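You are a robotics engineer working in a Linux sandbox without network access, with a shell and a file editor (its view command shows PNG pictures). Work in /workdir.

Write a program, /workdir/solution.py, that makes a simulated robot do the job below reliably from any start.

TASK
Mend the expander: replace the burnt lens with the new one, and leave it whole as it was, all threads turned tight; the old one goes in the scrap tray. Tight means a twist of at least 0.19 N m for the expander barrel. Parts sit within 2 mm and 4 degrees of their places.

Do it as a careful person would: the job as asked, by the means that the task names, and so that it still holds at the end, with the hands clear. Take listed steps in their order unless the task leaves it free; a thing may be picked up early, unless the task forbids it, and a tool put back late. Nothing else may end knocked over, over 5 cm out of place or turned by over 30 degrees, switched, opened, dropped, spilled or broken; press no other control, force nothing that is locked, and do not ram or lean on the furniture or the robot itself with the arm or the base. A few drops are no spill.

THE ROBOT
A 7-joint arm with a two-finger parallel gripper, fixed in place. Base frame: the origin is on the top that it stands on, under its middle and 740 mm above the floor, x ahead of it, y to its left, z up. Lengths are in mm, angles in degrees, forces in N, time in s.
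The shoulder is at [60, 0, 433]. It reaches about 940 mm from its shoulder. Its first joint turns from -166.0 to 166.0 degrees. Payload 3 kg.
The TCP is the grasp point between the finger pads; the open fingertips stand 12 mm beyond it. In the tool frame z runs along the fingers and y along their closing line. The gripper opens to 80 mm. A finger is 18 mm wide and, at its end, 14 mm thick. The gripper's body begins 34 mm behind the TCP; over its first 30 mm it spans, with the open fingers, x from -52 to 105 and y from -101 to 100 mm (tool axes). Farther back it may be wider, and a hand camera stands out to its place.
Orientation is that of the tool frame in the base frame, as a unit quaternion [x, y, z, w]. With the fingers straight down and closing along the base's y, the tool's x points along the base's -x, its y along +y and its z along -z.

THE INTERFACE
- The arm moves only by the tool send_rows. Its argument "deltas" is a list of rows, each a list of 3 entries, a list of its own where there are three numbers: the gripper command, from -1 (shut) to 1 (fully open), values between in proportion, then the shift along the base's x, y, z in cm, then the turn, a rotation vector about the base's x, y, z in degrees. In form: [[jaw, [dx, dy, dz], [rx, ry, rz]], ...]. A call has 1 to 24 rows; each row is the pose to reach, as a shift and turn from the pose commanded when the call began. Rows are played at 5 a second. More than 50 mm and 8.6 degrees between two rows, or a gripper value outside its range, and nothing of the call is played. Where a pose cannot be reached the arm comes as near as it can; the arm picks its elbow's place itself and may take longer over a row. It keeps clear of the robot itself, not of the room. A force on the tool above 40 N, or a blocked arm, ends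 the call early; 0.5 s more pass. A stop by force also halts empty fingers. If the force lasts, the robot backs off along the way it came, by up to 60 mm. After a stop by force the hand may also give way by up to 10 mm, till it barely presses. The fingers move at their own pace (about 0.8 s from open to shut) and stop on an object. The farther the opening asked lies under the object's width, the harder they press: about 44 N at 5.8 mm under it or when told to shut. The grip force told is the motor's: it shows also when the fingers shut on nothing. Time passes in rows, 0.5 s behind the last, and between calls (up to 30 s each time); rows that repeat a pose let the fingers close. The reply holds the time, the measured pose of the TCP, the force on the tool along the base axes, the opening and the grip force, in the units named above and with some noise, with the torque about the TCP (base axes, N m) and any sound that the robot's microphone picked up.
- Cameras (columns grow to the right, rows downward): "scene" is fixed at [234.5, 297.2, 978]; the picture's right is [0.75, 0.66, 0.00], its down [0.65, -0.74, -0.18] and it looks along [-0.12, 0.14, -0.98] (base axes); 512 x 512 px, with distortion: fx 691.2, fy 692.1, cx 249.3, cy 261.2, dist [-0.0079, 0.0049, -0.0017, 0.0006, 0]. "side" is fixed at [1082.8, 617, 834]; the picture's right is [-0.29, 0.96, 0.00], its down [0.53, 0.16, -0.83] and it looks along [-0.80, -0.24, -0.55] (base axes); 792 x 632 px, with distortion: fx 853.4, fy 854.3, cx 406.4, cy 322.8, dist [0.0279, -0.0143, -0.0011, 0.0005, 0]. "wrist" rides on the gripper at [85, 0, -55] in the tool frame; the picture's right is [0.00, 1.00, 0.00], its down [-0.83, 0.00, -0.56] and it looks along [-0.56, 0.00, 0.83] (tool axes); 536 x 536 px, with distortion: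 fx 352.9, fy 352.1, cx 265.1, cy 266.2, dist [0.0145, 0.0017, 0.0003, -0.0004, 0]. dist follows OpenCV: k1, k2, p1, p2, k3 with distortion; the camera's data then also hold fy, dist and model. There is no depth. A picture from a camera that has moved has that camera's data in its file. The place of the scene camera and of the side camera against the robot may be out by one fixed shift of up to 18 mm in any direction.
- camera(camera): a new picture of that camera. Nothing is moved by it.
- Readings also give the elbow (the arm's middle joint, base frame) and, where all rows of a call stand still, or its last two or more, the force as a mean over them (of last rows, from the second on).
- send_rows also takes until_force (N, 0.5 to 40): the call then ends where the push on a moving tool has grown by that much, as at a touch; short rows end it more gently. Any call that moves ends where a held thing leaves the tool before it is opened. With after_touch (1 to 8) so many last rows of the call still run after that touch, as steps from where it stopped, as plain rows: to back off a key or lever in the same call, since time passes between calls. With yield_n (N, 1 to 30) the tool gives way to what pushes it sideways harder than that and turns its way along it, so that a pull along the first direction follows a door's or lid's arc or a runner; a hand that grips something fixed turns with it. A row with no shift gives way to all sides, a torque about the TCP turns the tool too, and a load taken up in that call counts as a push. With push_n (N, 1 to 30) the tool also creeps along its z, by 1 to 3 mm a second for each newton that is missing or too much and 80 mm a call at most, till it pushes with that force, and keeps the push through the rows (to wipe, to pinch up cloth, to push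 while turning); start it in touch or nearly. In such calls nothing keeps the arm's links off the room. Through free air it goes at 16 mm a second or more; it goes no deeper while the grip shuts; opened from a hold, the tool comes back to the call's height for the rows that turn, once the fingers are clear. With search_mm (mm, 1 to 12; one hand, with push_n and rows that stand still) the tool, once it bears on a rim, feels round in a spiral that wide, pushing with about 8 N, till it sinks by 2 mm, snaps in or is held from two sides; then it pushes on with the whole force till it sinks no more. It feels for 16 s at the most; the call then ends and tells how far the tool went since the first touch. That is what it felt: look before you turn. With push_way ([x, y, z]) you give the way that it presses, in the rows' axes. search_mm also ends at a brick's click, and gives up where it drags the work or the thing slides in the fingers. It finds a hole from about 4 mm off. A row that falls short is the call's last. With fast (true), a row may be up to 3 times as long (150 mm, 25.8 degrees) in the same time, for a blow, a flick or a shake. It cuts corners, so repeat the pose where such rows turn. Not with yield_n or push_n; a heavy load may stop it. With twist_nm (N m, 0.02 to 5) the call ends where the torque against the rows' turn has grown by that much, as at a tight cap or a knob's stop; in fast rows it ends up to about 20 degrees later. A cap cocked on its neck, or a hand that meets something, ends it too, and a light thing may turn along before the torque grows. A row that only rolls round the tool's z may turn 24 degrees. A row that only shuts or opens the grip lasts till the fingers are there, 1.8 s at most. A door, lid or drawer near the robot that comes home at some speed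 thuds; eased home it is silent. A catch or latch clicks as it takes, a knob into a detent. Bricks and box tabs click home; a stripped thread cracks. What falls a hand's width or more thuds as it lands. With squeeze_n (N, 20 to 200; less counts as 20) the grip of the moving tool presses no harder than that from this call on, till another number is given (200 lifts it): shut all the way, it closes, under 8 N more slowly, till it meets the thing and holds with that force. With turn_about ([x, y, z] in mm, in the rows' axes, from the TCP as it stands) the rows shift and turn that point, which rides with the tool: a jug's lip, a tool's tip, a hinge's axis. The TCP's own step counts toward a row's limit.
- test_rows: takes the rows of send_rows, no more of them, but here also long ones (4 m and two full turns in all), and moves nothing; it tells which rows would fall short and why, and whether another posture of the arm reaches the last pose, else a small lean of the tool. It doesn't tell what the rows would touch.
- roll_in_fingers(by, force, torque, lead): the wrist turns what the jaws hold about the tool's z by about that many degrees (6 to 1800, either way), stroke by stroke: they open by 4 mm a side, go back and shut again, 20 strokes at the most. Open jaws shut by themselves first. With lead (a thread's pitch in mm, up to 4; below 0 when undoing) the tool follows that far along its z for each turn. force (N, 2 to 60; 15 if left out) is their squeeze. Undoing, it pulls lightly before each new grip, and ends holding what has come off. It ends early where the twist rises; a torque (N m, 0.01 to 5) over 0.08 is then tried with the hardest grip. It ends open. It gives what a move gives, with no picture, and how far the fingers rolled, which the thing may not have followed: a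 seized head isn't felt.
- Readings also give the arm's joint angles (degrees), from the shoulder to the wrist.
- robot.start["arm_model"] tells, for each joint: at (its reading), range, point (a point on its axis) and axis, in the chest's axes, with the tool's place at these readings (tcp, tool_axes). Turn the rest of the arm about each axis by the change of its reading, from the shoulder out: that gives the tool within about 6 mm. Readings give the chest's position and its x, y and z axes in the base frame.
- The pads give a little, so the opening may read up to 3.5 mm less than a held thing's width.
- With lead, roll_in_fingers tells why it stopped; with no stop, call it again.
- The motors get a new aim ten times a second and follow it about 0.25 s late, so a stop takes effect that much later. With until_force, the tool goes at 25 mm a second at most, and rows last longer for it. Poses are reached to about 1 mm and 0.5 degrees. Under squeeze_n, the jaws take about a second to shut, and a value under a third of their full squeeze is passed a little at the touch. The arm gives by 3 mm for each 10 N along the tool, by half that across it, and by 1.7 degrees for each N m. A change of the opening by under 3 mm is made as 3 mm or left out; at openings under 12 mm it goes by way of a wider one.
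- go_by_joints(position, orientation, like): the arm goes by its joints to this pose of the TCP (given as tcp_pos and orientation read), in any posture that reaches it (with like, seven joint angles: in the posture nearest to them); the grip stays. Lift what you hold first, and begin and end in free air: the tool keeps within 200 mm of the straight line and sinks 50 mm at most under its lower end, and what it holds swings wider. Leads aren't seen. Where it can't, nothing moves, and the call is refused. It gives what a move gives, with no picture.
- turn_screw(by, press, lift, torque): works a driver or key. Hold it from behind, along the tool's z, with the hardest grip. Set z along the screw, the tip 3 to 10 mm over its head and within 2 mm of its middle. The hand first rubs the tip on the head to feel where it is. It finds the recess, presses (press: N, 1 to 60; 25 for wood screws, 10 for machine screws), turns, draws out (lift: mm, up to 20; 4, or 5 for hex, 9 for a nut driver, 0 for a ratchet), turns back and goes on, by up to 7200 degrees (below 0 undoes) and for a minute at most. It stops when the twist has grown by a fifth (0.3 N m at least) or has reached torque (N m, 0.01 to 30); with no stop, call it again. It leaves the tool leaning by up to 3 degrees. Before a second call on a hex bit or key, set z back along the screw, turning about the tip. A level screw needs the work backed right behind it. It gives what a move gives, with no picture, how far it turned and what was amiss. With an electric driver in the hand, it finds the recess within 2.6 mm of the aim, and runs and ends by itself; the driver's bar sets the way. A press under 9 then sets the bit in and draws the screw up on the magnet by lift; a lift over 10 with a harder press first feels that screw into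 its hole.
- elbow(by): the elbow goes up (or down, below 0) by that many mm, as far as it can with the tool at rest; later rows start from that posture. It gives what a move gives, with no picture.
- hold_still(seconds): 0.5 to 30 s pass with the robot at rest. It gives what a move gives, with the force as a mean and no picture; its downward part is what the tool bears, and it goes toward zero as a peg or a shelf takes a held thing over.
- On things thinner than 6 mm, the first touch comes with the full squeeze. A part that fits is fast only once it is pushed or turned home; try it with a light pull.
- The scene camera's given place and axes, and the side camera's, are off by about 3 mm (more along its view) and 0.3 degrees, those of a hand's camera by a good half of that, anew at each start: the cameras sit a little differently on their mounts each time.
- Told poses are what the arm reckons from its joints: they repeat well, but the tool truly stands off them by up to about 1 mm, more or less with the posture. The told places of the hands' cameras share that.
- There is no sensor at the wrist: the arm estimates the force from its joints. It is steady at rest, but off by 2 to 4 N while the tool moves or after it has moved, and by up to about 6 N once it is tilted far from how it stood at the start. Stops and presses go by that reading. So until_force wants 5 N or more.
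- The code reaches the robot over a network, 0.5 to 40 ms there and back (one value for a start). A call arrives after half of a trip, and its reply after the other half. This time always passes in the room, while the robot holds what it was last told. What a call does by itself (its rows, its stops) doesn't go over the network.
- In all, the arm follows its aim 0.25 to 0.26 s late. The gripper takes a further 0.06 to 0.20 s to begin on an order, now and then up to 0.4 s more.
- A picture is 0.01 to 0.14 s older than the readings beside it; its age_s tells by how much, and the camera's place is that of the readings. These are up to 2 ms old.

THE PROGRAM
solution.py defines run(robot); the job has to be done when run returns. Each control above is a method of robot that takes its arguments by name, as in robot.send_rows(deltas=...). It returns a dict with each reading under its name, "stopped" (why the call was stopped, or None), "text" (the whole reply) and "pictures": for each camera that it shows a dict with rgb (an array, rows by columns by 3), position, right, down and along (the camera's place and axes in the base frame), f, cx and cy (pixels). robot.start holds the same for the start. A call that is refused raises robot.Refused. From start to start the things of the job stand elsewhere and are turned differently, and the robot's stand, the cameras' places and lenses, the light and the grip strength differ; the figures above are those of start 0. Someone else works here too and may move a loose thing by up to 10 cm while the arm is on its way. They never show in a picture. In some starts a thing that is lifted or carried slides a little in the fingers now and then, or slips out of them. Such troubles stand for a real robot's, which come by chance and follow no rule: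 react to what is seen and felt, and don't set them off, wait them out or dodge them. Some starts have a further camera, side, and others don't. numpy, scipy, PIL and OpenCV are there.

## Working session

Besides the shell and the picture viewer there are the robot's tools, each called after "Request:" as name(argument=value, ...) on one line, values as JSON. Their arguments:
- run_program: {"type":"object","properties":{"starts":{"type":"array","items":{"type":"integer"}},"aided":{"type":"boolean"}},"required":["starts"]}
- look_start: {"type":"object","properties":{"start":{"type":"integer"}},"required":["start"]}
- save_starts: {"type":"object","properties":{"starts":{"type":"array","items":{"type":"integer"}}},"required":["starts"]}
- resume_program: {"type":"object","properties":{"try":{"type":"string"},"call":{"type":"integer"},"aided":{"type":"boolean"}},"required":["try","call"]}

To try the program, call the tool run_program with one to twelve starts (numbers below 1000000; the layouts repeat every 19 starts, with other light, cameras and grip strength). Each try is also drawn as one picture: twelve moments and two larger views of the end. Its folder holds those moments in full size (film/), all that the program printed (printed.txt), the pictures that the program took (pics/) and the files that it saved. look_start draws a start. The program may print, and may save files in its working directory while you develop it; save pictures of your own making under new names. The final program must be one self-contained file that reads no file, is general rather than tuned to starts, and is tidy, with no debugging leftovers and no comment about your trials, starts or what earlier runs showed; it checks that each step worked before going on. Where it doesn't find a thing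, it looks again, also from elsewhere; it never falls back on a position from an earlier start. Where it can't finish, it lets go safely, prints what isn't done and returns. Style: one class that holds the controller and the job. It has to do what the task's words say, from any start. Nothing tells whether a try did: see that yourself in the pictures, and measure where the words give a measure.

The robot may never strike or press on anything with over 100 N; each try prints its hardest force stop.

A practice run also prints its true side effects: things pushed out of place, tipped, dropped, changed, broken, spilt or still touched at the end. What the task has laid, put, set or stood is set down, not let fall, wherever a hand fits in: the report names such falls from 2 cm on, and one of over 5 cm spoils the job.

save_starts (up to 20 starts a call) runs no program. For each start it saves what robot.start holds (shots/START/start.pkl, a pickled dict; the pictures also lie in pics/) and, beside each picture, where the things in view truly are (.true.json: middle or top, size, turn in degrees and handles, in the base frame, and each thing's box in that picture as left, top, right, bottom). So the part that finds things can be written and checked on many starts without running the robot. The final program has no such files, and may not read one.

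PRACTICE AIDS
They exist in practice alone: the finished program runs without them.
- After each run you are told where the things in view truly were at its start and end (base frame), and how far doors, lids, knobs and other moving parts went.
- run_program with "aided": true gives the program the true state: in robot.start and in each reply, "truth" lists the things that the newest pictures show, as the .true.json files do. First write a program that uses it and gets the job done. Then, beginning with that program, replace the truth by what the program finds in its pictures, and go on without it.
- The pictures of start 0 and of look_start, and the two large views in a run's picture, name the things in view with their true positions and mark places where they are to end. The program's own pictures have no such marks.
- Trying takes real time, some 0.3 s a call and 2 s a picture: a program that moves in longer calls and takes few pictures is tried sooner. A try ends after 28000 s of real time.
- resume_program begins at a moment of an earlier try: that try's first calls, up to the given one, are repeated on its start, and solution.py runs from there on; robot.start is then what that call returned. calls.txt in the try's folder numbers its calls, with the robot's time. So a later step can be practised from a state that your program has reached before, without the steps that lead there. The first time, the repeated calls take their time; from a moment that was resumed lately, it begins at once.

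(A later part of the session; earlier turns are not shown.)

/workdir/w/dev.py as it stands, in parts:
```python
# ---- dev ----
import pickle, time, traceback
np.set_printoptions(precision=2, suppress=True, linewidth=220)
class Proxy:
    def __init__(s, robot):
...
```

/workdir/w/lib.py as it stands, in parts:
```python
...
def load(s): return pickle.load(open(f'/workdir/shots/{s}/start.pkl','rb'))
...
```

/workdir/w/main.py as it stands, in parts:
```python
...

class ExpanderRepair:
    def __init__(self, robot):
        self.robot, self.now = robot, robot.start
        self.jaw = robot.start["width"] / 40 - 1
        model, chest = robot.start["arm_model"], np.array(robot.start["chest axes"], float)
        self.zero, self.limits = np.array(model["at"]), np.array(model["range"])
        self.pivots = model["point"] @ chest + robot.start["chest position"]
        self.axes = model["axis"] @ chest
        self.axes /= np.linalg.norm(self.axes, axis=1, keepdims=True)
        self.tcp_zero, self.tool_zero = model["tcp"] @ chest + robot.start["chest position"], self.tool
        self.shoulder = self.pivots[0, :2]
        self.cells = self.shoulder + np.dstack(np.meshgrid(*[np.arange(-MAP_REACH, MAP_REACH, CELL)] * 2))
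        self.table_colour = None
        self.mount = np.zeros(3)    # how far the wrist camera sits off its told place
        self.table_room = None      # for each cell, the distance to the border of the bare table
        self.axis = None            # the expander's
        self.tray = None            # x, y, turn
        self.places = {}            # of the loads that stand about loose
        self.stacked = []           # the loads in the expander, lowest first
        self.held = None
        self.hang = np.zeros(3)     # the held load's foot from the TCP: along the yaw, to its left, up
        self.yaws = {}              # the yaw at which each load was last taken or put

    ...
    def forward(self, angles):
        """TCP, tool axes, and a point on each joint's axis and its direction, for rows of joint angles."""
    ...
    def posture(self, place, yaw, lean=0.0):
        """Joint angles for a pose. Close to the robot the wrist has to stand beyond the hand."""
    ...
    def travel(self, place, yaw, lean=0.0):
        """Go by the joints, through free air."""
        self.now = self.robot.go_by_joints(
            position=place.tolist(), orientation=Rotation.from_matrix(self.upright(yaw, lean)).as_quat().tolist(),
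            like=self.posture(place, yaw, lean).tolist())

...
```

```bash
cd /workdir; cut -c1-260 runs/017_start2/trace.txt | awk 'NR<34 || NR>100' | head -110
```

```text
1 send {'rows': (4, 1.0, [0.0, 0.0, 69.6], [0.0, 0.0, 0.0])} t1.6 p[472.8, -19.5, 400.5] yaw 179.9 tilt 0.0 F[-0.2, 1.0, -0.8] T[-0.1, 0.14, -0.03] w80.0 0.1 q[-2, -21, 0, 145, 0, 55, -2]  
2 go_b {} t2.8 p[440.1, -15.1, 399.7] yaw 177.6 tilt 20.0 F[-0.2, 0.1, -1.6] T[-0.03, 0.1, 0.05] w80.0 0.0 q[-2, -14, 0, 137, 0, 77, 0]  
3 camera []
4 go_b {} t4.3 p[417.7, 128.6, 400.0] yaw -160.3 tilt 20.2 F[-0.7, -0.8, -1.2] T[0.07, 0.0, -0.13] w80.0 0.1 q[16, -14, 2, 136, 0, 77, 0]  
5 camera []
6 go_b {} t6.5 p[343.7, 252.4, 400.0] yaw -138.2 tilt 20.0 F[0.5, -0.3, 0.5] T[0.08, 0.1, 0.06] w80.0 0.0 q[40, -14, 1, 137, 0, 77, 0]  
7 camera [('expander leaflet', [165.0, 327.0, 133.0], 0)]
8 send {'rows': (2, 1.0, [0.0, 0.0, 0.0], [0.0, 0.0, 0.0])} t12.2 p[343.1, 253.2, 399.9] yaw -138.2 tilt 20.0 F[0.3, -0.4, 0.3] T[0.07, 0.06, 0.02] w80.0 0.0 q[40, -14, 1, 137, 0, 77, 0]  
9 go_b {} t13.9 p[432.0, 79.9, 399.7] yaw -168.1 tilt 20.1 F[-0.8, 1.2, -2.1] T[-0.15, 0.23, 0.17] w80.0 0.2 q[12, -14, 0, 136, 0, 77, 0]  
10 go_b {} t18.0 p[277.4, 47.1, 138.0] yaw 13.8 tilt 0.0 F[0.7, 1.7, -1.6] T[-0.01, 0.21, 0.0] w80.0 0.1 q[17, 16, -16, 157, -147, -8, -44]  
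11 camera []
  # barrel [280.04  45.82  30.  ] [0.8] [277.59  47.14] -74.79 102.21
12 send {'rows': (2, 0.65, [0.0, 0.0, 0.0], [0.0, 0.0, 0.0])} t19.8 p[277.6, 47.2, 137.8] yaw 13.7 tilt 0.0 F[0.6, 1.8, -1.4] T[-0.03, 0.2, 0.0] w65.9 0.0 q[17, 16, -16, 157, -147, -8, -44]  
13 send {'until_force': 8, 'rows': (11, 0.65, [2.4, -1.4, -50.3], [-0.0, -0.0, 0.0])} t22.5 p[279.8, 45.4, 87.2] yaw 13.7 tilt 0.0 F[-2.9, -0.6, 0.3] T[0.19, -0.13, -0.02] w65.9 0.1 q[-2, 26, 1, 154, -145, 1, -50]  
14 send {'rows': (5, 0.65, [0.0, 0.0, 0.0], [0.0, 0.0, -88.5])} t24.0 p[279.9, 45.8, 87.2] yaw -75.2 tilt 0.2 F[-2.5, 0.1, -2.5] T[0.06, -0.11, 0.03] w65.9 0.1 q[-31, 26, 20, 160, -122, 11, 5]  
15 send {'rows': (1, 0.65, [0.1, 0.0, 0.3], [0.2, 0.0, 0.4])} t24.8 p[279.8, 45.9, 87.1] yaw -74.4 tilt 0.4 F[-1.8, 0.7, -2.4] T[0.01, -0.08, 0.03] w65.9 0.1 q[-31, 27, 20, 160, -123, 10, 4]  
16 send {'squeeze_n': 40, 'rows': (2, -1.0, [0.0, 0.0, 0.0], [0.0, 0.0, 0.0])} t26.1 p[279.8, 45.9, 87.1] yaw -74.3 tilt 0.4 F[-2.3, 0.5, 0.7] T[-0.11, -0.24, 0.23] w53.4 40.2 q[-31, 27, 20, 160, -123, 10, 4]  
  # centre [279.84  45.76]
17 send {'rows': (9, -1.0, [0.0, 0.0, 0.0], [0.6, -0.9, 177.0])} t28.4 p[279.4, 47.6, 87.6] yaw 103.4 tilt 0.5 F[0.6, 8.0, -4.4] T[0.1, 0.36, -0.18] w53.4 39.7 q[-3, 26, 1, 154, -144, 0, -141]  
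  # centre [279.84  45.76]
18 send {'rows': (2, 0.65, [0.0, 0.0, 0.0], [0.0, 0.0, 0.0])} t30.4 p[279.3, 47.6, 87.5] yaw 104.0 tilt 0.3 F[-0.4, -0.4, -2.4] T[0.05, 0.02, -0.03] w66.3 0.0 q[-3, 26, 1, 154, -144, 0, -141]  
19 send {'rows': (9, 0.65, [0.0, 0.0, 0.0], [-0.8, 0.7, -177.0])} t32.7 p[280.1, 45.5, 87.3] yaw -74.5 tilt 0.2 F[-0.1, -0.9, -0.9] T[0.11, 0.14, -0.06] w66.3 0.0 q[-54, 31, 36, 163, -116, 20, -9]  
20 send {'rows': (1, 0.65, [-0.3, 0.3, 0.7], [-0.1, -0.2, -0.3])} t33.5 p[280.2, 45.6, 88.5] yaw -74.8 tilt 0.3 F[-1.3, -0.5, -0.4] T[0.09, 0.05, -0.11] w66.3 0.1 q[-54, 31, 37, 163, -116, 21, -8]  
21 send {'squeeze_n': 40, 'rows': (2, -1.0, [0.0, 0.0, 0.0], [0.0, 0.0, 0.0])} t34.8 p[280.0, 46.3, 88.4] yaw -74.8 tilt 0.3 F[-1.9, -1.5, 0.8] T[-0.09, -0.07, -0.09] w53.6 40.2 q[-54, 31, 37, 163, -116, 21, -8]  
  # centre [280.12  45.84]
22 send {'rows': (9, -1.0, [0.0, 0.0, 0.0], [0.1, 0.8, 177.0])} t37.1 p[279.4, 47.7, 88.7] yaw 102.6 tilt 0.2 F[-0.6, 8.7, -1.9] T[-0.2, 0.37, -0.01] w53.4 40.1 q[-5, 25, 2, 155, -140, 1, -145]  
  # centre [279.83  45.78]
23 send {'rows': (2, 0.65, [0.0, 0.0, 0.0], [0.0, 0.0, 0.0])} t39.1 p[279.5, 47.7, 88.6] yaw 103.1 tilt 0.2 F[0.7, 0.2, -0.6] T[0.03, 0.27, -0.12] w66.3 0.1 q[-4, 25, 2, 155, -140, 1, -145]  
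24 send {'rows': (9, 0.65, [0.0, 0.0, 0.0], [-0.5, -0.1, -177.0])} t41.4 p[280.1, 46.0, 88.7] yaw -75.2 tilt 0.3 F[0.0, -0.6, -0.9] T[0.1, 0.08, -0.02] w66.3 0.1 q[-54, 31, 37, 163, -116, 20, -8]  
25 send {'rows': (1, 0.65, [-0.3, -0.2, -0.2], [-0.0, -0.3, 0.4])} t42.1 p[279.9, 45.9, 88.4] yaw -74.4 tilt 0.3 F[0.2, -0.2, -0.7] T[0.06, 0.1, -0.06] w66.3 0.0 q[-54, 31, 37, 163, -117, 20, -8]  
26 send {'squeeze_n': 40, 'rows': (2, -1.0, [0.0, 0.0, 0.0], [0.0, 0.0, 0.0])} t43.5 p[280.0, 46.0, 88.4] yaw -74.4 tilt 0.3 F[4.1, 2.0, -0.7] T[0.2, 0.09, -0.05] w53.8 40.5 q[-54, 31, 37, 163, -117, 20, -8]  
  # centre [280.05  45.84]
27 send {'rows': (9, -1.0, [0.0, 0.0, 0.0], [-0.6, -0.8, 177.0])} t45.8 p[279.2, 47.7, 88.5] yaw 103.1 tilt 0.4 F[3.2, 9.0, 6.2] T[0.24, 0.46, -0.01] w53.6 40.1 q[-2, 26, 1, 154, -146, 0, -138]  
75 send {'rows': (9, -1.0, [0.0, 0.0, 0.0], [0.5, 0.1, 177.0])} t120.4 p[279.9, 46.5, 91.9] yaw 102.9 tilt 0.6 F[1.2, 4.1, 6.1] T[0.13, -0.15, 0.03] w53.6 39.3 q[-6, 25, 2, 156, -138, 1, -148]  
  # centre [280.03  45.93]
76 send {'rows': (2, -1.0, [0.0, 0.0, 3.0], [0.0, 0.0, 0.0])} t121.3 p[279.6, 46.7, 93.7] yaw 102.6 tilt 0.5 F[1.2, 0.6, -3.1] T[0.14, -0.05, 0.04] w53.6 40.0 q[-5, 24, 1, 156, -137, 0, -149]  
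  # pull 1947.0 1.8
77 send {'rows': (1, -1.0, [-0.0, -0.0, -3.0], [0.0, 0.0, 0.0])} t122.0 p[279.6, 46.6, 92.1] yaw 102.3 tilt 0.5 F[1.6, 0.2, 11.7] T[-0.03, -0.36, -0.04] w53.6 39.5 q[-6, 25, 2, 156, -138, 1, -148]  
78 send {'rows': (2, 0.65, [0.0, 0.0, 0.0], [0.0, 0.0, 0.0])} t123.6 p[279.5, 46.6, 92.1] yaw 102.3 tilt 0.3 F[-0.4, -0.7, -0.7] T[0.07, 0.06, -0.01] w65.5 0.1 q[-6, 25, 2, 156, -138, 1, -148]  
79 send {'rows': (9, 0.65, [0.0, 0.0, 0.0], [-0.8, 0.7, -177.0])} t125.9 p[279.3, 46.1, 91.0] yaw -74.9 tilt 0.6 F[0.3, 0.2, -1.8] T[-0.08, 0.12, -0.06] w65.5 0.0 q[-55, 31, 37, 163, -115, 20, -9]  
80 send {'rows': (1, 0.65, [0.7, -0.2, 0.5], [-0.5, -0.3, 0.1])} t126.7 p[279.8, 45.4, 92.1] yaw -74.6 tilt 0.1 F[-0.1, 1.2, -1.6] T[-0.16, 0.13, -0.04] w65.5 0.1 q[-55, 30, 37, 164, -115, 20, -9]  
81 send {'squeeze_n': 40, 'rows': (2, -1.0, [0.0, 0.0, 0.0], [0.0, 0.0, 0.0])} t128.0 p[280.0, 45.5, 92.1] yaw -74.6 tilt 0.1 F[0.1, 1.1, -1.4] T[-0.14, 0.14, -0.05] w53.8 39.9 q[-55, 30, 37, 164, -115, 20, -9]  
  # centre [279.89  45.9 ]
82 send {'rows': (9, -1.0, [0.0, 0.0, 0.0], [0.3, -0.2, 177.0])} t130.3 p[279.9, 46.2, 92.3] yaw 103.2 tilt 0.7 F[1.5, 3.0, 8.3] T[0.0, 0.06, -0.01] w53.8 40.0 q[-6, 25, 2, 155, -139, 0, -147]  
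  # centre [279.97  45.91]
83 send {'rows': (2, -1.0, [0.0, 0.0, 3.0], [0.0, 0.0, 0.0])} t131.2 p[280.0, 46.4, 94.6] yaw 102.8 tilt 0.6 F[1.2, 1.1, -3.6] T[-0.1, 0.23, -0.02] w53.8 40.0 q[-4, 24, 1, 156, -138, 0, -148]  
  # pull 2124.0 2.3
84 camera [('output lens', [280.0, 45.0, 83.0], 0), ('pressure ring', [280.0, 45.0, 95.0], 0), ('expander barrel', [281.0, 45.0, 76.0], 2)]
  # hold barrel [  0.93   0.14 -56.06] [ 1.55 -3.36] [0.65] reckoned [  0.    0.  -58.3]
85 send {'rows': (4, -1.0, [0.0, 0.0, 75.7], [0.0, 0.0, 0.0])} t133.1 p[279.3, 46.2, 170.6] yaw 102.7 tilt 0.6 F[0.5, -1.1, -3.4] T[0.19, 0.15, 0.0] w53.8 40.3 q[46, 12, -45, 158, -144, -16, -135]  
86 go_b {} t135.1 p[360.2, -130.0, 170.0] yaw 75.8 tilt 0.1 F[-0.9, -0.2, -2.1] T[0.02, 0.05, 0.07] w53.8 40.0 q[3, 23, -34, 138, -147, -25, -134]  
87 camera [('output lens', [280.0, 46.0, 83.0], 0), ('pressure ring', [280.0, 46.0, 95.0], 0), ('expander barrel', [360.0, -131.0, 152.0], 2)]
  # hold barrel [  0.29  -0.59 -54.95] [-0.52  1.99] [0.65] reckoned [  0.    0.  -58.3]
88 send {'until_force': 8, 'rows': (21, -1.0, [-0.1, 0.1, -103.7], [-0.1, -0.1, -0.2])} t140.4 p[360.2, -129.6, 66.7] yaw 75.3 tilt 0.1 F[-1.7, 0.1, 0.6] T[-0.08, -0.12, 0.07] w53.8 40.8 q[-19, 36, -13, 135, -137, -11, -147]  
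89 send {'until_force': 6, 'rows': (10, -1.0, [-0.1, -0.3, -11.4], [-0.1, -0.1, 0.3])} t142.8 p[360.1, -129.9, 58.5] yaw 75.6 tilt 0.3 F[-1.2, -0.5, -0.1] T[0.01, -0.07, -0.03] w53.8 40.9 q[-20, 37, -11, 135, -137, -10, -148] stopped in row 9: the force on the
  # parked barrel [ 360.1  -129.92    0.  ] 0.2
90 send {'rows': (2, 0.65, [0.0, 0.0, 0.0], [0.0, 0.0, 0.0])} t143.9 p[360.1, -129.9, 58.4] yaw 75.7 tilt 0.3 F[-0.9, 0.0, 1.0] T[-0.01, -0.01, -0.02] w65.7 0.2 q[-20, 37, -11, 135, -137, -10, -148]  
91 send {'rows': (4, 0.65, [0.0, 0.0, 76.6], [0.0, 0.0, 0.0])} t145.3 p[359.6, -129.9, 135.2] yaw 75.5 tilt 0.2 F[-0.9, 1.1, -2.3] T[-0.01, 0.02, -0.11] w65.7 0.0 q[-4, 27, -27, 138, -142, -20, -140]  
92 go_b {} t148.2 p[279.7, 46.0, 134.9] yaw 13.1 tilt 0.1 F[0.2, 0.5, -2.3] T[-0.02, 0.08, -0.09] w65.7 0.1 q[16, 16, -16, 157, -143, -7, -49]  
93 send {'rows': (2, 0.65, [0.3, -0.1, 42.1], [-0.0, 0.1, 0.2])} t149.2 p[280.5, 45.8, 177.2] yaw 13.6 tilt 0.3 F[-0.6, -1.1, -3.9] T[0.08, 0.06, -0.08] w65.7 0.0 q[43, 10, -40, 157, -154, -16, -35]  
94 camera [('spacer tube', [280.0, 46.0, 65.0], 0), ('expander barrel', [361.0, -130.0, 39.0], 0), ('burnt lens', [280.0, 46.0, 46.0], 0)]
95 send {'rows': (12, 0.65, [-0.5, 0.1, -45.2], [-0.3, 0.1, -88.8])} t152.8 p[279.1, 46.1, 132.2] yaw -75.2 tilt 0.2 F[-0.8, -0.5, 0.2] T[0.02, 0.04, 0.06] w65.7 0.1 q[7, 13, -15, 165, -112, -3, 0]  
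96 camera []
97 send {'rows': (23, 0.65, [0.9, -0.2, -0.2], [0.2, 0.3, 177.0])} t158.7 p[280.2, 45.4, 131.5] yaw 101.8 tilt 0.2 F[-0.1, 0.7, -2.0] T[-0.02, 0.06, -0.1] w65.7 0.2 q[14, 17, -12, 156, -150, -7, -129]  
98 camera []
99 send {'rows': (12, 0.65, [-0.2, 0.5, 0.5], [0.3, 0.0, -88.5])} t162.3 p[280.4, 45.7, 131.8] yaw 13.1 tilt 0.3 F[-2.3, -0.7, -2.7] T[0.17, -0.1, -0.04] w65.7 0.1 q[5, 13, -13, 165, -109, -3, -91]  
100 camera []
  # calibrated [279.72  45.42  50.     0.     0.    -0.62  -0.54   0.29] [0.75 0.74 0.92] was [279.97  45.91]
101 send {'rows': (2, 0.45, [0.0, 0.0, 0.0], [0.0, 0.0, 0.0])} t164.4 p[280.4, 45.9, 131.9] yaw 13.4 tilt 0.2 F[-2.2, -0.8, -2.7] T[0.17, -0.1, -0.04] w57.8 0.0 q[5, 13, -13, 165, -109, -3, -92]  
102 send {'rows': (1, 0.45, [0.0, 0.0, 3.1], [0.0, 0.0, 0.0])} t165.2 p[280.5, 45.9, 135.4] yaw 13.3 tilt 0.4 F[-2.5, -0.2, -3.6] T[0.09, -0.16, -0.09] w57.8 0.0 q[4, 12, -13, 166, -109, -3, -92]  
103 go_b {} t167.1 p[279.2, 46.0, 134.8] yaw 11.6 tilt 0.2 F[0.5, -0.5, -2.1] T[0.04, 0.23, -0.03] w57.8 0.0 q[15, 16, -16, 158, -142, -7, -49]  
104 send {'until_force': 10, 'rows': (1, 0.45, [0.5, -0.6, -2.8], [-0.2, -0.0, 0.1])} t167.9 p[280.0, 44.7, 132.1] yaw 11.6 tilt 0.4 F[0.0, -0.6, -1.0] T[0.04, 0.15, -0.02] w57.8 0.0 q[15, 17, -16, 157, -142, -7, -49]  
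105 camera []
  # inspect spacer [279.72  45.42  50.  ] [279.77  45.15  50.  ]
106 send {'until_force': 8, 'rows': (11, 0.45, [-0.3, 0.7, -51.1], [0.3, 0.1, 0.1])} t171.4 p[279.8, 45.7, 81.4] yaw 11.6 tilt 0.1 F[-0.6, 1.6, 0.1] T[-0.11, 0.05, -0.05] w57.8 0.0 q[-5, 27, 3, 154, -143, 2, -51]  
107 send {'until_force': 8, 'rows': (3, 0.45, [-0.1, -0.3, -5.4], [-0.1, -0.0, 0.1])} t172.6 p[279.5, 45.8, 75.6] yaw 11.6 tilt 0.1 F[-1.0, 2.3, -0.3] T[-0.15, 0.03, -0.02] w57.8 0.2 q[-7, 28, 4, 154, -143, 3, -50]  
108 send {'squeeze_n': 35, 'rows': (2, -1.0, [0.0, 0.0, 0.0], [0.0, 0.0, 0.0])} t174.1 p[279.6, 45.7, 75.6] yaw 11.8 tilt 0.2 F[-0.1, 1.9, 0.3] T[-0.08, 0.11, -0.04] w41.0 31.0 q[-7, 28, 4, 154, -144, 3, -50]  
109 camera []
  # hold spacer [  0.47  -0.98 -25.2 ] [-0.53 -1.52] [0.74 1.   0.4 ] reckoned [  0.06  -0.   -25.6 ]
110 send {'rows': (4, -1.0, [0.0, 0.0, 62.0], [0.0, 0.0, 0.0])} t176.2 p[280.2, 45.3, 138.0] yaw 11.7 tilt 0.1 F[0.5, -0.5, -3.7] T[0.09, 0.16, -0.13] w41.0 31.3 q[18, 15, -20, 158, -137, -8, -55]  
111 go_b {} t178.4 p[220.5, 160.0, 137.7] yaw -6.1 tilt 0.0 F[0.3, -0.2, -2.4] T[0.08, 0.17, 0.02] w41.0 31.5 q[51, 16, -17, 157, -145, -8, 5]  
112 camera [('spacer tube', [220.0, 160.0, 127.0], 0), ('output lens', [220.0, 160.0, 145.0], 0), ('pressure ring', [220.0, 161.0, 157.0], 0)]
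  # hold spacer [  1.13  -0.67 -25.49] [-0.45 -2.03] [0.84 0.97 0.39] reckoned [  0.06  -0.   -25.6 ]
113 send {'until_force': 8, 'rows': (21, -1.0, [-0.5, 0.1, -104.1], [-0.0, 0.0, -0.3])} t184.0 p[219.2, 160.7, 33.9] yaw -6.7 tilt 0.2 F[-1.3, 0.6, -2.3] T[0.04, 0.04, -0.05] w41.0 31.1 q[20, 38, 9, 150, -145, 9, 0]  
114 send {'until_force': 6, 'rows': (10, -1.0, [0.8, -0.6, -11.3], [-0.2, 0.0, 0.3])} t186.3 p[220.0, 159.6, 25.6] yaw -6.7 tilt 0.0 F[-0.8, -0.3, -0.6] T[0.1, -0.08, -0.1] w41.0 31.1 q[20, 40, 9, 149, -146, 10, 0] stopped in row 9: the force on the tool chang
  # parked spacer [220.1  160.08   0.  ] 0.0
115 send {'rows': (2, 0.45, [0.0, 0.0, 0.0], [0.0, 0.0, 0.0])} t187.5 p[220.0, 159.6, 25.6] yaw -6.7 tilt 0.0 F[-1.1, -0.1, -0.8] T[0.07, -0.08, -0.1] w58.0 0.0 q[20, 40, 9, 149, -146, 10, 0]  
116 send {'rows': (2, 0.45, [0.0, 0.0, 0.0], [0.0, 0.0, 0.0])} t188.4 p[220.0, 159.6, 25.6] yaw -6.7 tilt 0.0 F[-1.1, 0.0, -0.8] T[0.07, -0.09, -0.09] w58.0 0.0 q[20, 40, 9, 149, -146, 10, 0]  
117 send {'rows': (6, 0.45, [0.0, 0.0, 109.4], [0.0, 0.0, 0.0])} t190.3 p[220.2, 159.6, 135.1] yaw -6.7 tilt 0.2 F[-0.4, 0.1, -1.5] T[0.0, 0.07, -0.05] w58.0 0.0 q[50, 16, -20, 160, -130, -7, -12]  
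118 go_b {} t192.0 p[280.1, 45.1, 135.1] yaw 11.8 tilt 0.3 F[-1.6, 0.3, -1.7] T[0.01, -0.02, -0.06] w58.0 0.0 q[13, 16, -12, 156, -152, -8, -36]  
119 send {'until_force': 10, 'rows': (3, 0.45, [-0.4, 0.3, -50.1], [-0.2, 0.1, -0.2])} t194.6 p[279.4, 45.7, 84.9] yaw 11.7 tilt 0.0 F[-0.9, 2.1, -0.1] T[-0.15, 0.1, -0.06] w58.0 0.0 q[-3, 26, 2, 154, -145, 1, -47]  
120 camera [('spacer tube', [220.0, 160.0, 15.0], 0), ('output lens', [220.0, 160.0, 33.0], 0), ('pressure ring', [220.0, 160.0, 45.0], 0), ('expander leaflet', [164.0, 334.0, 133.0], 0)]
  # inspect burnt lens [279.72  45.42  37.  ] [280.21  45.96  37.  ]
121 send {'until_force': 8, 'rows': (5, 0.45, [0.3, -0.3, -24.2], [-0.0, -0.0, -0.0])} t199.0 p[279.9, 45.8, 61.1] yaw 11.7 tilt 0.1 F[-0.6, 1.2, -1.7] T[-0.04, 0.09, 0.0] w58.0 0.0 q[-6, 32, 5, 152, -147, 5, -46]  
122 send {'until_force': 8, 'rows': (3, 0.45, [-0.2, -0.4, -5.4], [-0.1, -0.0, -0.0])} t200.2 p[280.1, 45.0, 55.6] yaw 11.6 tilt 0.4 F[-0.6, 0.6, -1.6] T[-0.05, 0.11, -0.01] w58.0 0.1 q[-6, 33, 4, 151, -147, 5, -46]  
123 send {'squeeze_n': 35, 'rows': (2, -1.0, [0.0, 0.0, 0.0], [0.0, 0.0, 0.0])} t201.9 p[279.0, 45.8, 55.9] yaw 11.7 tilt 0.3 F[-0.8, 2.9, 2.0] T[0.06, 0.14, -0.04] w40.7 30.6 q[-6, 33, 5, 151, -147, 5, -46]  
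124 camera [('burnt lens', [280.0, 46.0, 46.0], 1)]
  # hold burnt lens [  1.94   0.06 -17.57] [0.57 0.47] [1.] reckoned [  0.63  -0.   -18.9 ]
125 send {'rows': (4, -1.0, [0.0, 0.0, 79.1], [0.0, 0.0, 0.0])} t206.0 p[280.0, 45.4, 135.3] yaw 11.6 tilt 0.3 F[-1.0, 1.2, -3.0] T[-0.18, -0.04, -0.17] w40.7 30.8 q[18, 16, -19, 158, -139, -8, -51]  
126 go_by_joints REFUSED it found no way there; nothing moved
Traceback (most recent call last):
  File "solution.py", line 710, in run
    try: _run(p)
         ~~~~^^^
  File "solution.py", line 667, in run
    ExpanderRepair(robot).mend()
    ~~~~~~~~~~~~~~~~~~~~~~~~~~^^
  File "solution.py", line 661, in mend
    put()
    ~~~^^
```

View /workdir/runs/017_start2/film.png

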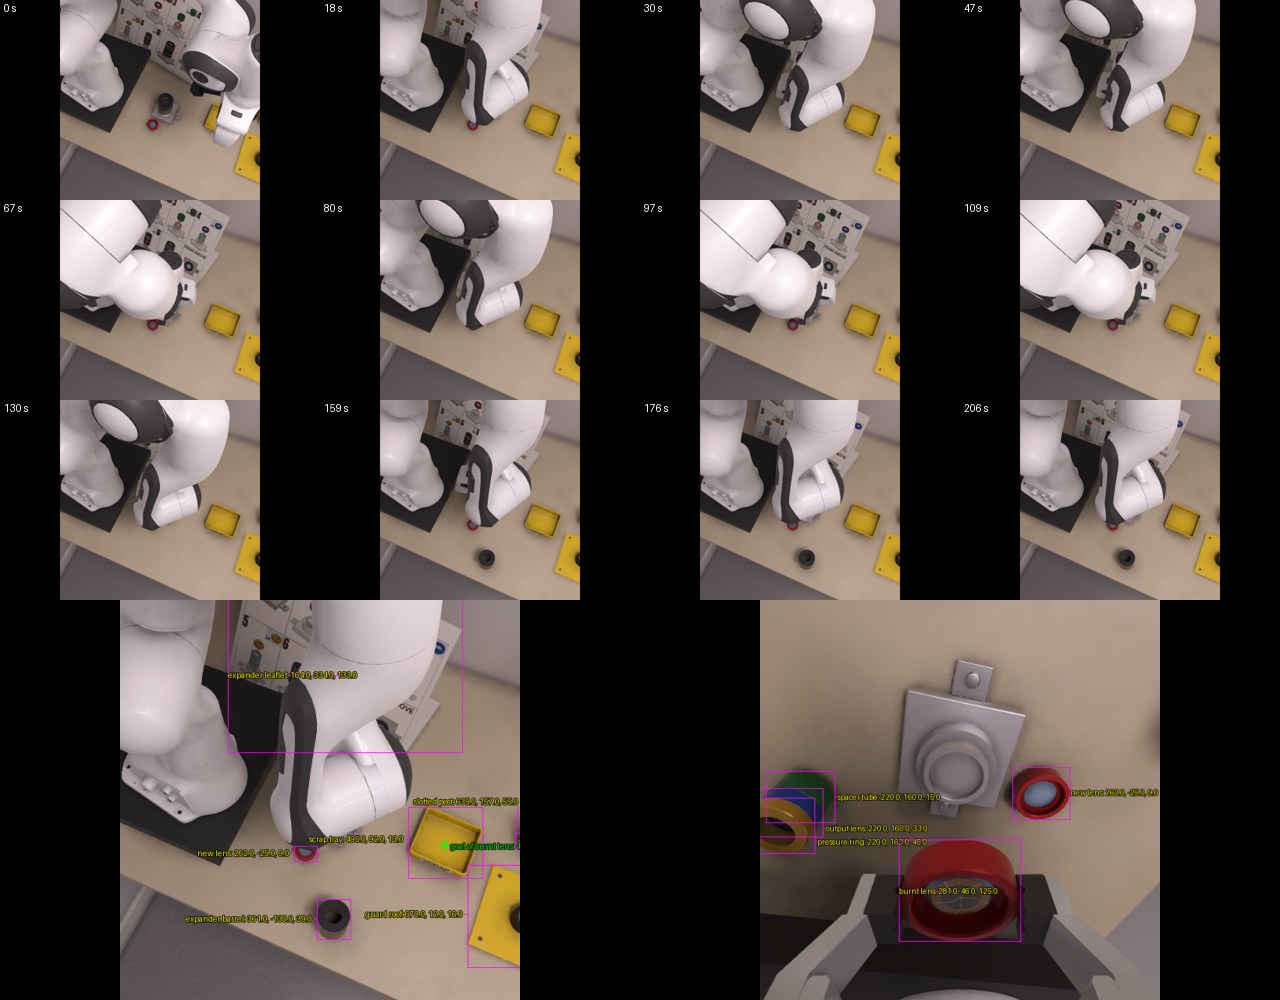

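```bash
cd /workdir; grep -B1 "# pull" runs/017_start2/trace.txt | cut -c1-200 | head -12; grep -n "^12[3-6]" runs/017_start2/calls.txt | cut -c1-400
cat w/main.py w/dev.py > solution.py; cat >> solution.py <<'E'
def _run(robot):
    e = ExpanderRepair(robot); e.jaw=-1
    home = e.tcp; q0=np.array(e.now['joint angles'])
    goal=np.array([495,92,135.])
    for yaw in (12,-30,-60,-90,-130,-168,150,100):
        try:
            e.travel(goal,yaw); print('ok',yaw,e.now['time_s'],e.now['joint angles'])
        except robot.Refused as r:
            print('refused',yaw,e.posture(goal,yaw)); continue
        try:
            e.travel(home,12); print(' back ok',e.now['time_s'],e.now['joint angles'])
        except robot.Refused as r:
            print(' back refused'); 
E
python3 - <<'E'
import re
s=open('/workdir/solution.py').read()
s=s.replace('robot.start["arm_model"]','MODEL').replace("class ExpanderRepair:","import pickle\nS0=pickle.load(open('/workdir/shots/2/start.pkl','rb')); MODEL=S0['arm_model']\nclass ExpanderRepair:").replace('+ robot.start["chest position"], self.tool\n','+ robot.start["chest position"], Rotation.from_quat(S0["orientation"]).as_matrix()\n')
open('/workdir/solution.py','w').write(s)
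E
```

```text
48 send {'rows': (2, -1.0, [0.0, 0.0, 3.0], [0.0, 0.0, 0.0])} t81.2 p[279.4, 47.5, 90.7] yaw 102.8 tilt 0.2 F[1.6, 6.8, -19.6] T[-0.29, 0.15, -0.12] w53.6 39.5 q[-3, 25, 1, 155, -141, 1, -143]  
  # pull 1239.0 0.1
--
55 send {'rows': (2, -1.0, [0.0, 0.0, 3.0], [0.0, 0.0, 0.0])} t91.5 p[279.1, 48.2, 90.8] yaw 102.9 tilt 0.4 F[-0.6, 11.5, -7.5] T[0.3, 0.37, 0.09] w53.2 39.7 q[-3, 25, 1, 155, -140, 1, -145]  
  # pull 1416.0 0.0
--
62 send {'rows': (2, -1.0, [0.0, 0.0, 3.0], [0.0, 0.0, 0.0])} t101.9 p[279.4, 46.1, 93.2] yaw 102.8 tilt 0.2 F[0.5, 3.4, -4.1] T[0.24, 0.04, -0.1] w52.8 40.1 q[-3, 24, 1, 155, -142, 0, -143]  
  # pull 1593.0 1.9
--
69 send {'rows': (2, -1.0, [0.0, 0.0, 3.0], [0.0, 0.0, 0.0])} t111.8 p[279.3, 46.0, 93.9] yaw 102.5 tilt 0.7 F[-1.0, -1.4, -3.0] T[0.23, 0.04, -0.06] w53.2 40.2 q[-3, 25, 2, 155, -146, 0, -138]  
  # pull 1770.0 2.0
--
123:123 201.9 s send_rows
124:124 201.9 s camera
125:125 206.0 s send_rows
```

Request:
resume_program(try="017_start2", call=125, aided=true)

```text
start 2: the program ran to its end; ended at 206 s after 8 calls; force stops 0; side effects: exp burnt is still touched; picture: runs/018_start2/film.png
truly, at the start (base frame, mm): new lens middle [262.0, -25.0, 9.0], turned 94.0 degrees; output lens middle [280.0, 47.0, 83.0], turned 0.0 degrees; pressure ring middle [280.0, 47.0, 95.0], turned 0.0 degrees; expander barrel middle [280.0, 47.0, 69.0], turned 0.0 degrees; exp scrap top [495.0, 92.0, 4.0], turned -2.0 degrees; scrap tray middle [495.0, 92.0, 13.0], turned -2.0 degrees; slotted post middle [635.0, 157.0, 55.0], turned -2.0 degrees; guard roof middle [670.0, 12.0, 16.0], turned 0.0 degrees; beam dump middle [725.0, 157.0, 18.0], turned 0.0 degrees
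truly, at the end (base frame, mm): new lens middle [262.0, -25.0, 9.0], turned 94.0 degrees; spacer tube middle [220.0, 160.0, 15.0], turned -17.0 degrees; output lens middle [220.0, 160.0, 33.0], turned -15.0 degrees; pressure ring middle [220.0, 160.0, 45.0], turned -15.0 degrees; expander barrel middle [361.0, -130.0, 39.0], turned -56.0 degrees; burnt lens middle [281.0, 46.0, 125.0], turned 1.0 degrees; exp scrap top [495.0, 92.0, 4.0], turned -2.0 degrees; scrap tray middle [495.0, 92.0, 13.0], turned -2.0 degrees; expander leaflet middle [164.0, 334.0, 133.0], turned -11.0 degrees; slotted post middle [635.0, 157.0, 55.0], turned -2.0 degrees; guard roof middle [670.0, 12.0, 16.0], turned 0.0 degrees
1 go_by_joints REFUSED it found no way there; nothing moved
refused 12 [  11.89   21.14    0.04  146.02    0.     12.86 -180.13]
2 go_by_joints REFUSED it found no way there; nothing moved
refused -30 [  11.86   21.14    0.06  146.03    0.     12.83 -138.15]
3 go_by_joints REFUSED it found no way there; nothing moved
refused -60 [  11.86   21.14    0.06  146.04    0.     12.81 -108.15]
4 go_by_joints REFUSED it found no way there; nothing moved
refused -90 [ 11.89  21.13   0.03 146.05   0.    12.8  -78.15]
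5 go_by_joints REFUSED it found no way there; nothing moved
refused -130 [ 11.94  21.13  -0.01 146.07   0.    12.78 -38.13]
6 go_by_joints REFUSED it found no way there; nothing moved
refused -168 [ 11.99  21.13  -0.05 146.07   0.    12.79  -0.12]
7 go_by_joints REFUSED it found no way there; nothing moved
refused 150 [ 12.02  21.13  -0.07 146.06   0.    12.82  41.89]
8 go_by_joints REFUSED it found no way there; nothing moved
refused 100 [ 12.    21.13  -0.05 146.04   0.    12.85  91.89]
```

```bash
cd /workdir; cat > w/exp.sh <<'X'
# usage: sh w/exp.sh START < tail
cd /workdir; cat w/p/*.py > w/main.py; cat w/main.py w/dev.py - > solution.py
python3 - $1 <<'E'
import sys
s=open('/workdir/solution.py').read()
s=s.replace('robot.start["arm_model"]','MODEL').replace("class ExpanderRepair:","import pickle\nS0=pickle.load(open('/workdir/shots/%s/start.pkl','rb')); MODEL=S0['arm_model']\nclass ExpanderRepair:"%sys.argv[1]).replace('+ robot.start["chest position"], self.tool\n','+ robot.start["chest position"], Rotation.from_quat(S0["orientation"]).as_matrix()\n')
open('/workdir/solution.py','w').write(s)
E
X
sh w/exp.sh 2 <<'E'
def _run(robot):
    e = ExpanderRepair(robot); e.jaw=-1
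    home = e.tcp; q0=np.array(e.now['joint angles'])
    def goq(q,tag):
        T,R,_,_=e.forward(q[None])
        try:
            e.now=robot.go_by_joints(position=T[0].tolist(),orientation=Rotation.from_matrix(R[0]).as_quat().tolist(),like=q.tolist()); print('ok',tag,T[0],q,e.now['time_s'],e.now['joint angles']); return True
        except robot.Refused as r:
            print('refused',tag,T[0],q); return False
    q1=e.posture(np.array([495,92,135.]),-60)
    print(robot.test_rows(deltas=e_rows(e,np.array([495,92,135.])-home))['text'])
    for s in (0.9,0.75,0.5,0.25):
        if goq(q0+(q1-q0)*s,s): break
    for s in (1,0.9,0.75,0.5):
        if goq(q0+(q1-q0)*s,s): break
    goq(q1,'end')
    goq(q0,'home')
    goq(q1+[0,-10,0,0,0,10,0],'high')
def e_rows(e,d): return [[-1,(d*k/80).tolist(),[0,0,0]] for k in range(1,9)]
E
```

```text
(no output)
```

Request:
resume_program(try="017_start2", call=125, aided=true)

```text
start 2: the program ran to its end; ended at 213 s after 8 calls; force stops 0; side effects: exp burnt is still touched; picture: runs/019_start2/film.png
truly, at the start (base frame, mm): new lens middle [262.0, -25.0, 9.0], turned 94.0 degrees; output lens middle [280.0, 47.0, 83.0], turned 0.0 degrees; pressure ring middle [280.0, 47.0, 95.0], turned 0.0 degrees; expander barrel middle [280.0, 47.0, 69.0], turned 0.0 degrees; exp scrap top [495.0, 92.0, 4.0], turned -2.0 degrees; scrap tray middle [495.0, 92.0, 13.0], turned -2.0 degrees; slotted post middle [635.0, 157.0, 55.0], turned -2.0 degrees; guard roof middle [670.0, 12.0, 16.0], turned 0.0 degrees; beam dump middle [725.0, 157.0, 18.0], turned 0.0 degrees
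truly, at the end (base frame, mm): new lens middle [262.0, -25.0, 9.0], turned 94.0 degrees; spacer tube middle [220.0, 160.0, 15.0], turned -17.0 degrees; output lens middle [220.0, 160.0, 33.0], turned -15.0 degrees; pressure ring middle [220.0, 160.0, 45.0], turned -15.0 degrees; expander barrel middle [361.0, -130.0, 39.0], turned -56.0 degrees; burnt lens middle [504.0, 97.0, 189.0], turned -71.0 degrees; exp scrap top [495.0, 92.0, 4.0], turned -2.0 degrees; scrap tray middle [495.0, 92.0, 13.0], turned -2.0 degrees; slotted post middle [635.0, 157.0, 55.0], turned -2.0 degrees; guard roof middle [670.0, 12.0, 16.0], turned 0.0 degrees; expander leaflet middle [164.0, 334.0, 133.0], turned -11.0 degrees
every row is in reach
2 go_by_joints REFUSED it found no way there; nothing moved
refused 0.9 [491.99  90.29 136.11] [  12.52   20.68   -1.9   147.26  -13.98   10.71 -102.52]
3 go_by_joints REFUSED it found no way there; nothing moved
refused 0.75 [479.81  92.39 136.48] [ 13.5   20.    -4.83 149.08 -34.95   7.56 -94.09]
ok 0.5 [435.14  97.81 133.67] [ 15.13  18.87  -9.72 152.12 -69.9    2.31 -80.02] 208.5 [13.7, 18.9, -8.5, 151.7, -72.2, 2.7, -78.1]
ok 1 [495.  92. 135.] [  11.86   21.14    0.06  146.04    0.     12.81 -108.15] 210.9 [12.3, 21.1, -0.3, 146.2, -0.7, 12.4, -107.5]
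ok end [495.  92. 135.] [  11.86   21.14    0.06  146.04    0.     12.81 -108.15] 211.7 [12.2, 21.1, -0.3, 146.2, -0.7, 12.4, -107.5]
7 go_by_joints REFUSED it found no way there; nothing moved
refused home [280.01  45.91 135.42] [  18.4   16.6  -19.5  158.2 -139.8   -8.2  -51.9]
ok high [505.18  94.11 198.3 ] [  11.86   11.14    0.06  146.04    0.     22.81 -108.15] 212.7 [10.5, 11.2, 1.3, 146.1, -0.1, 22.6, -108.3]
```

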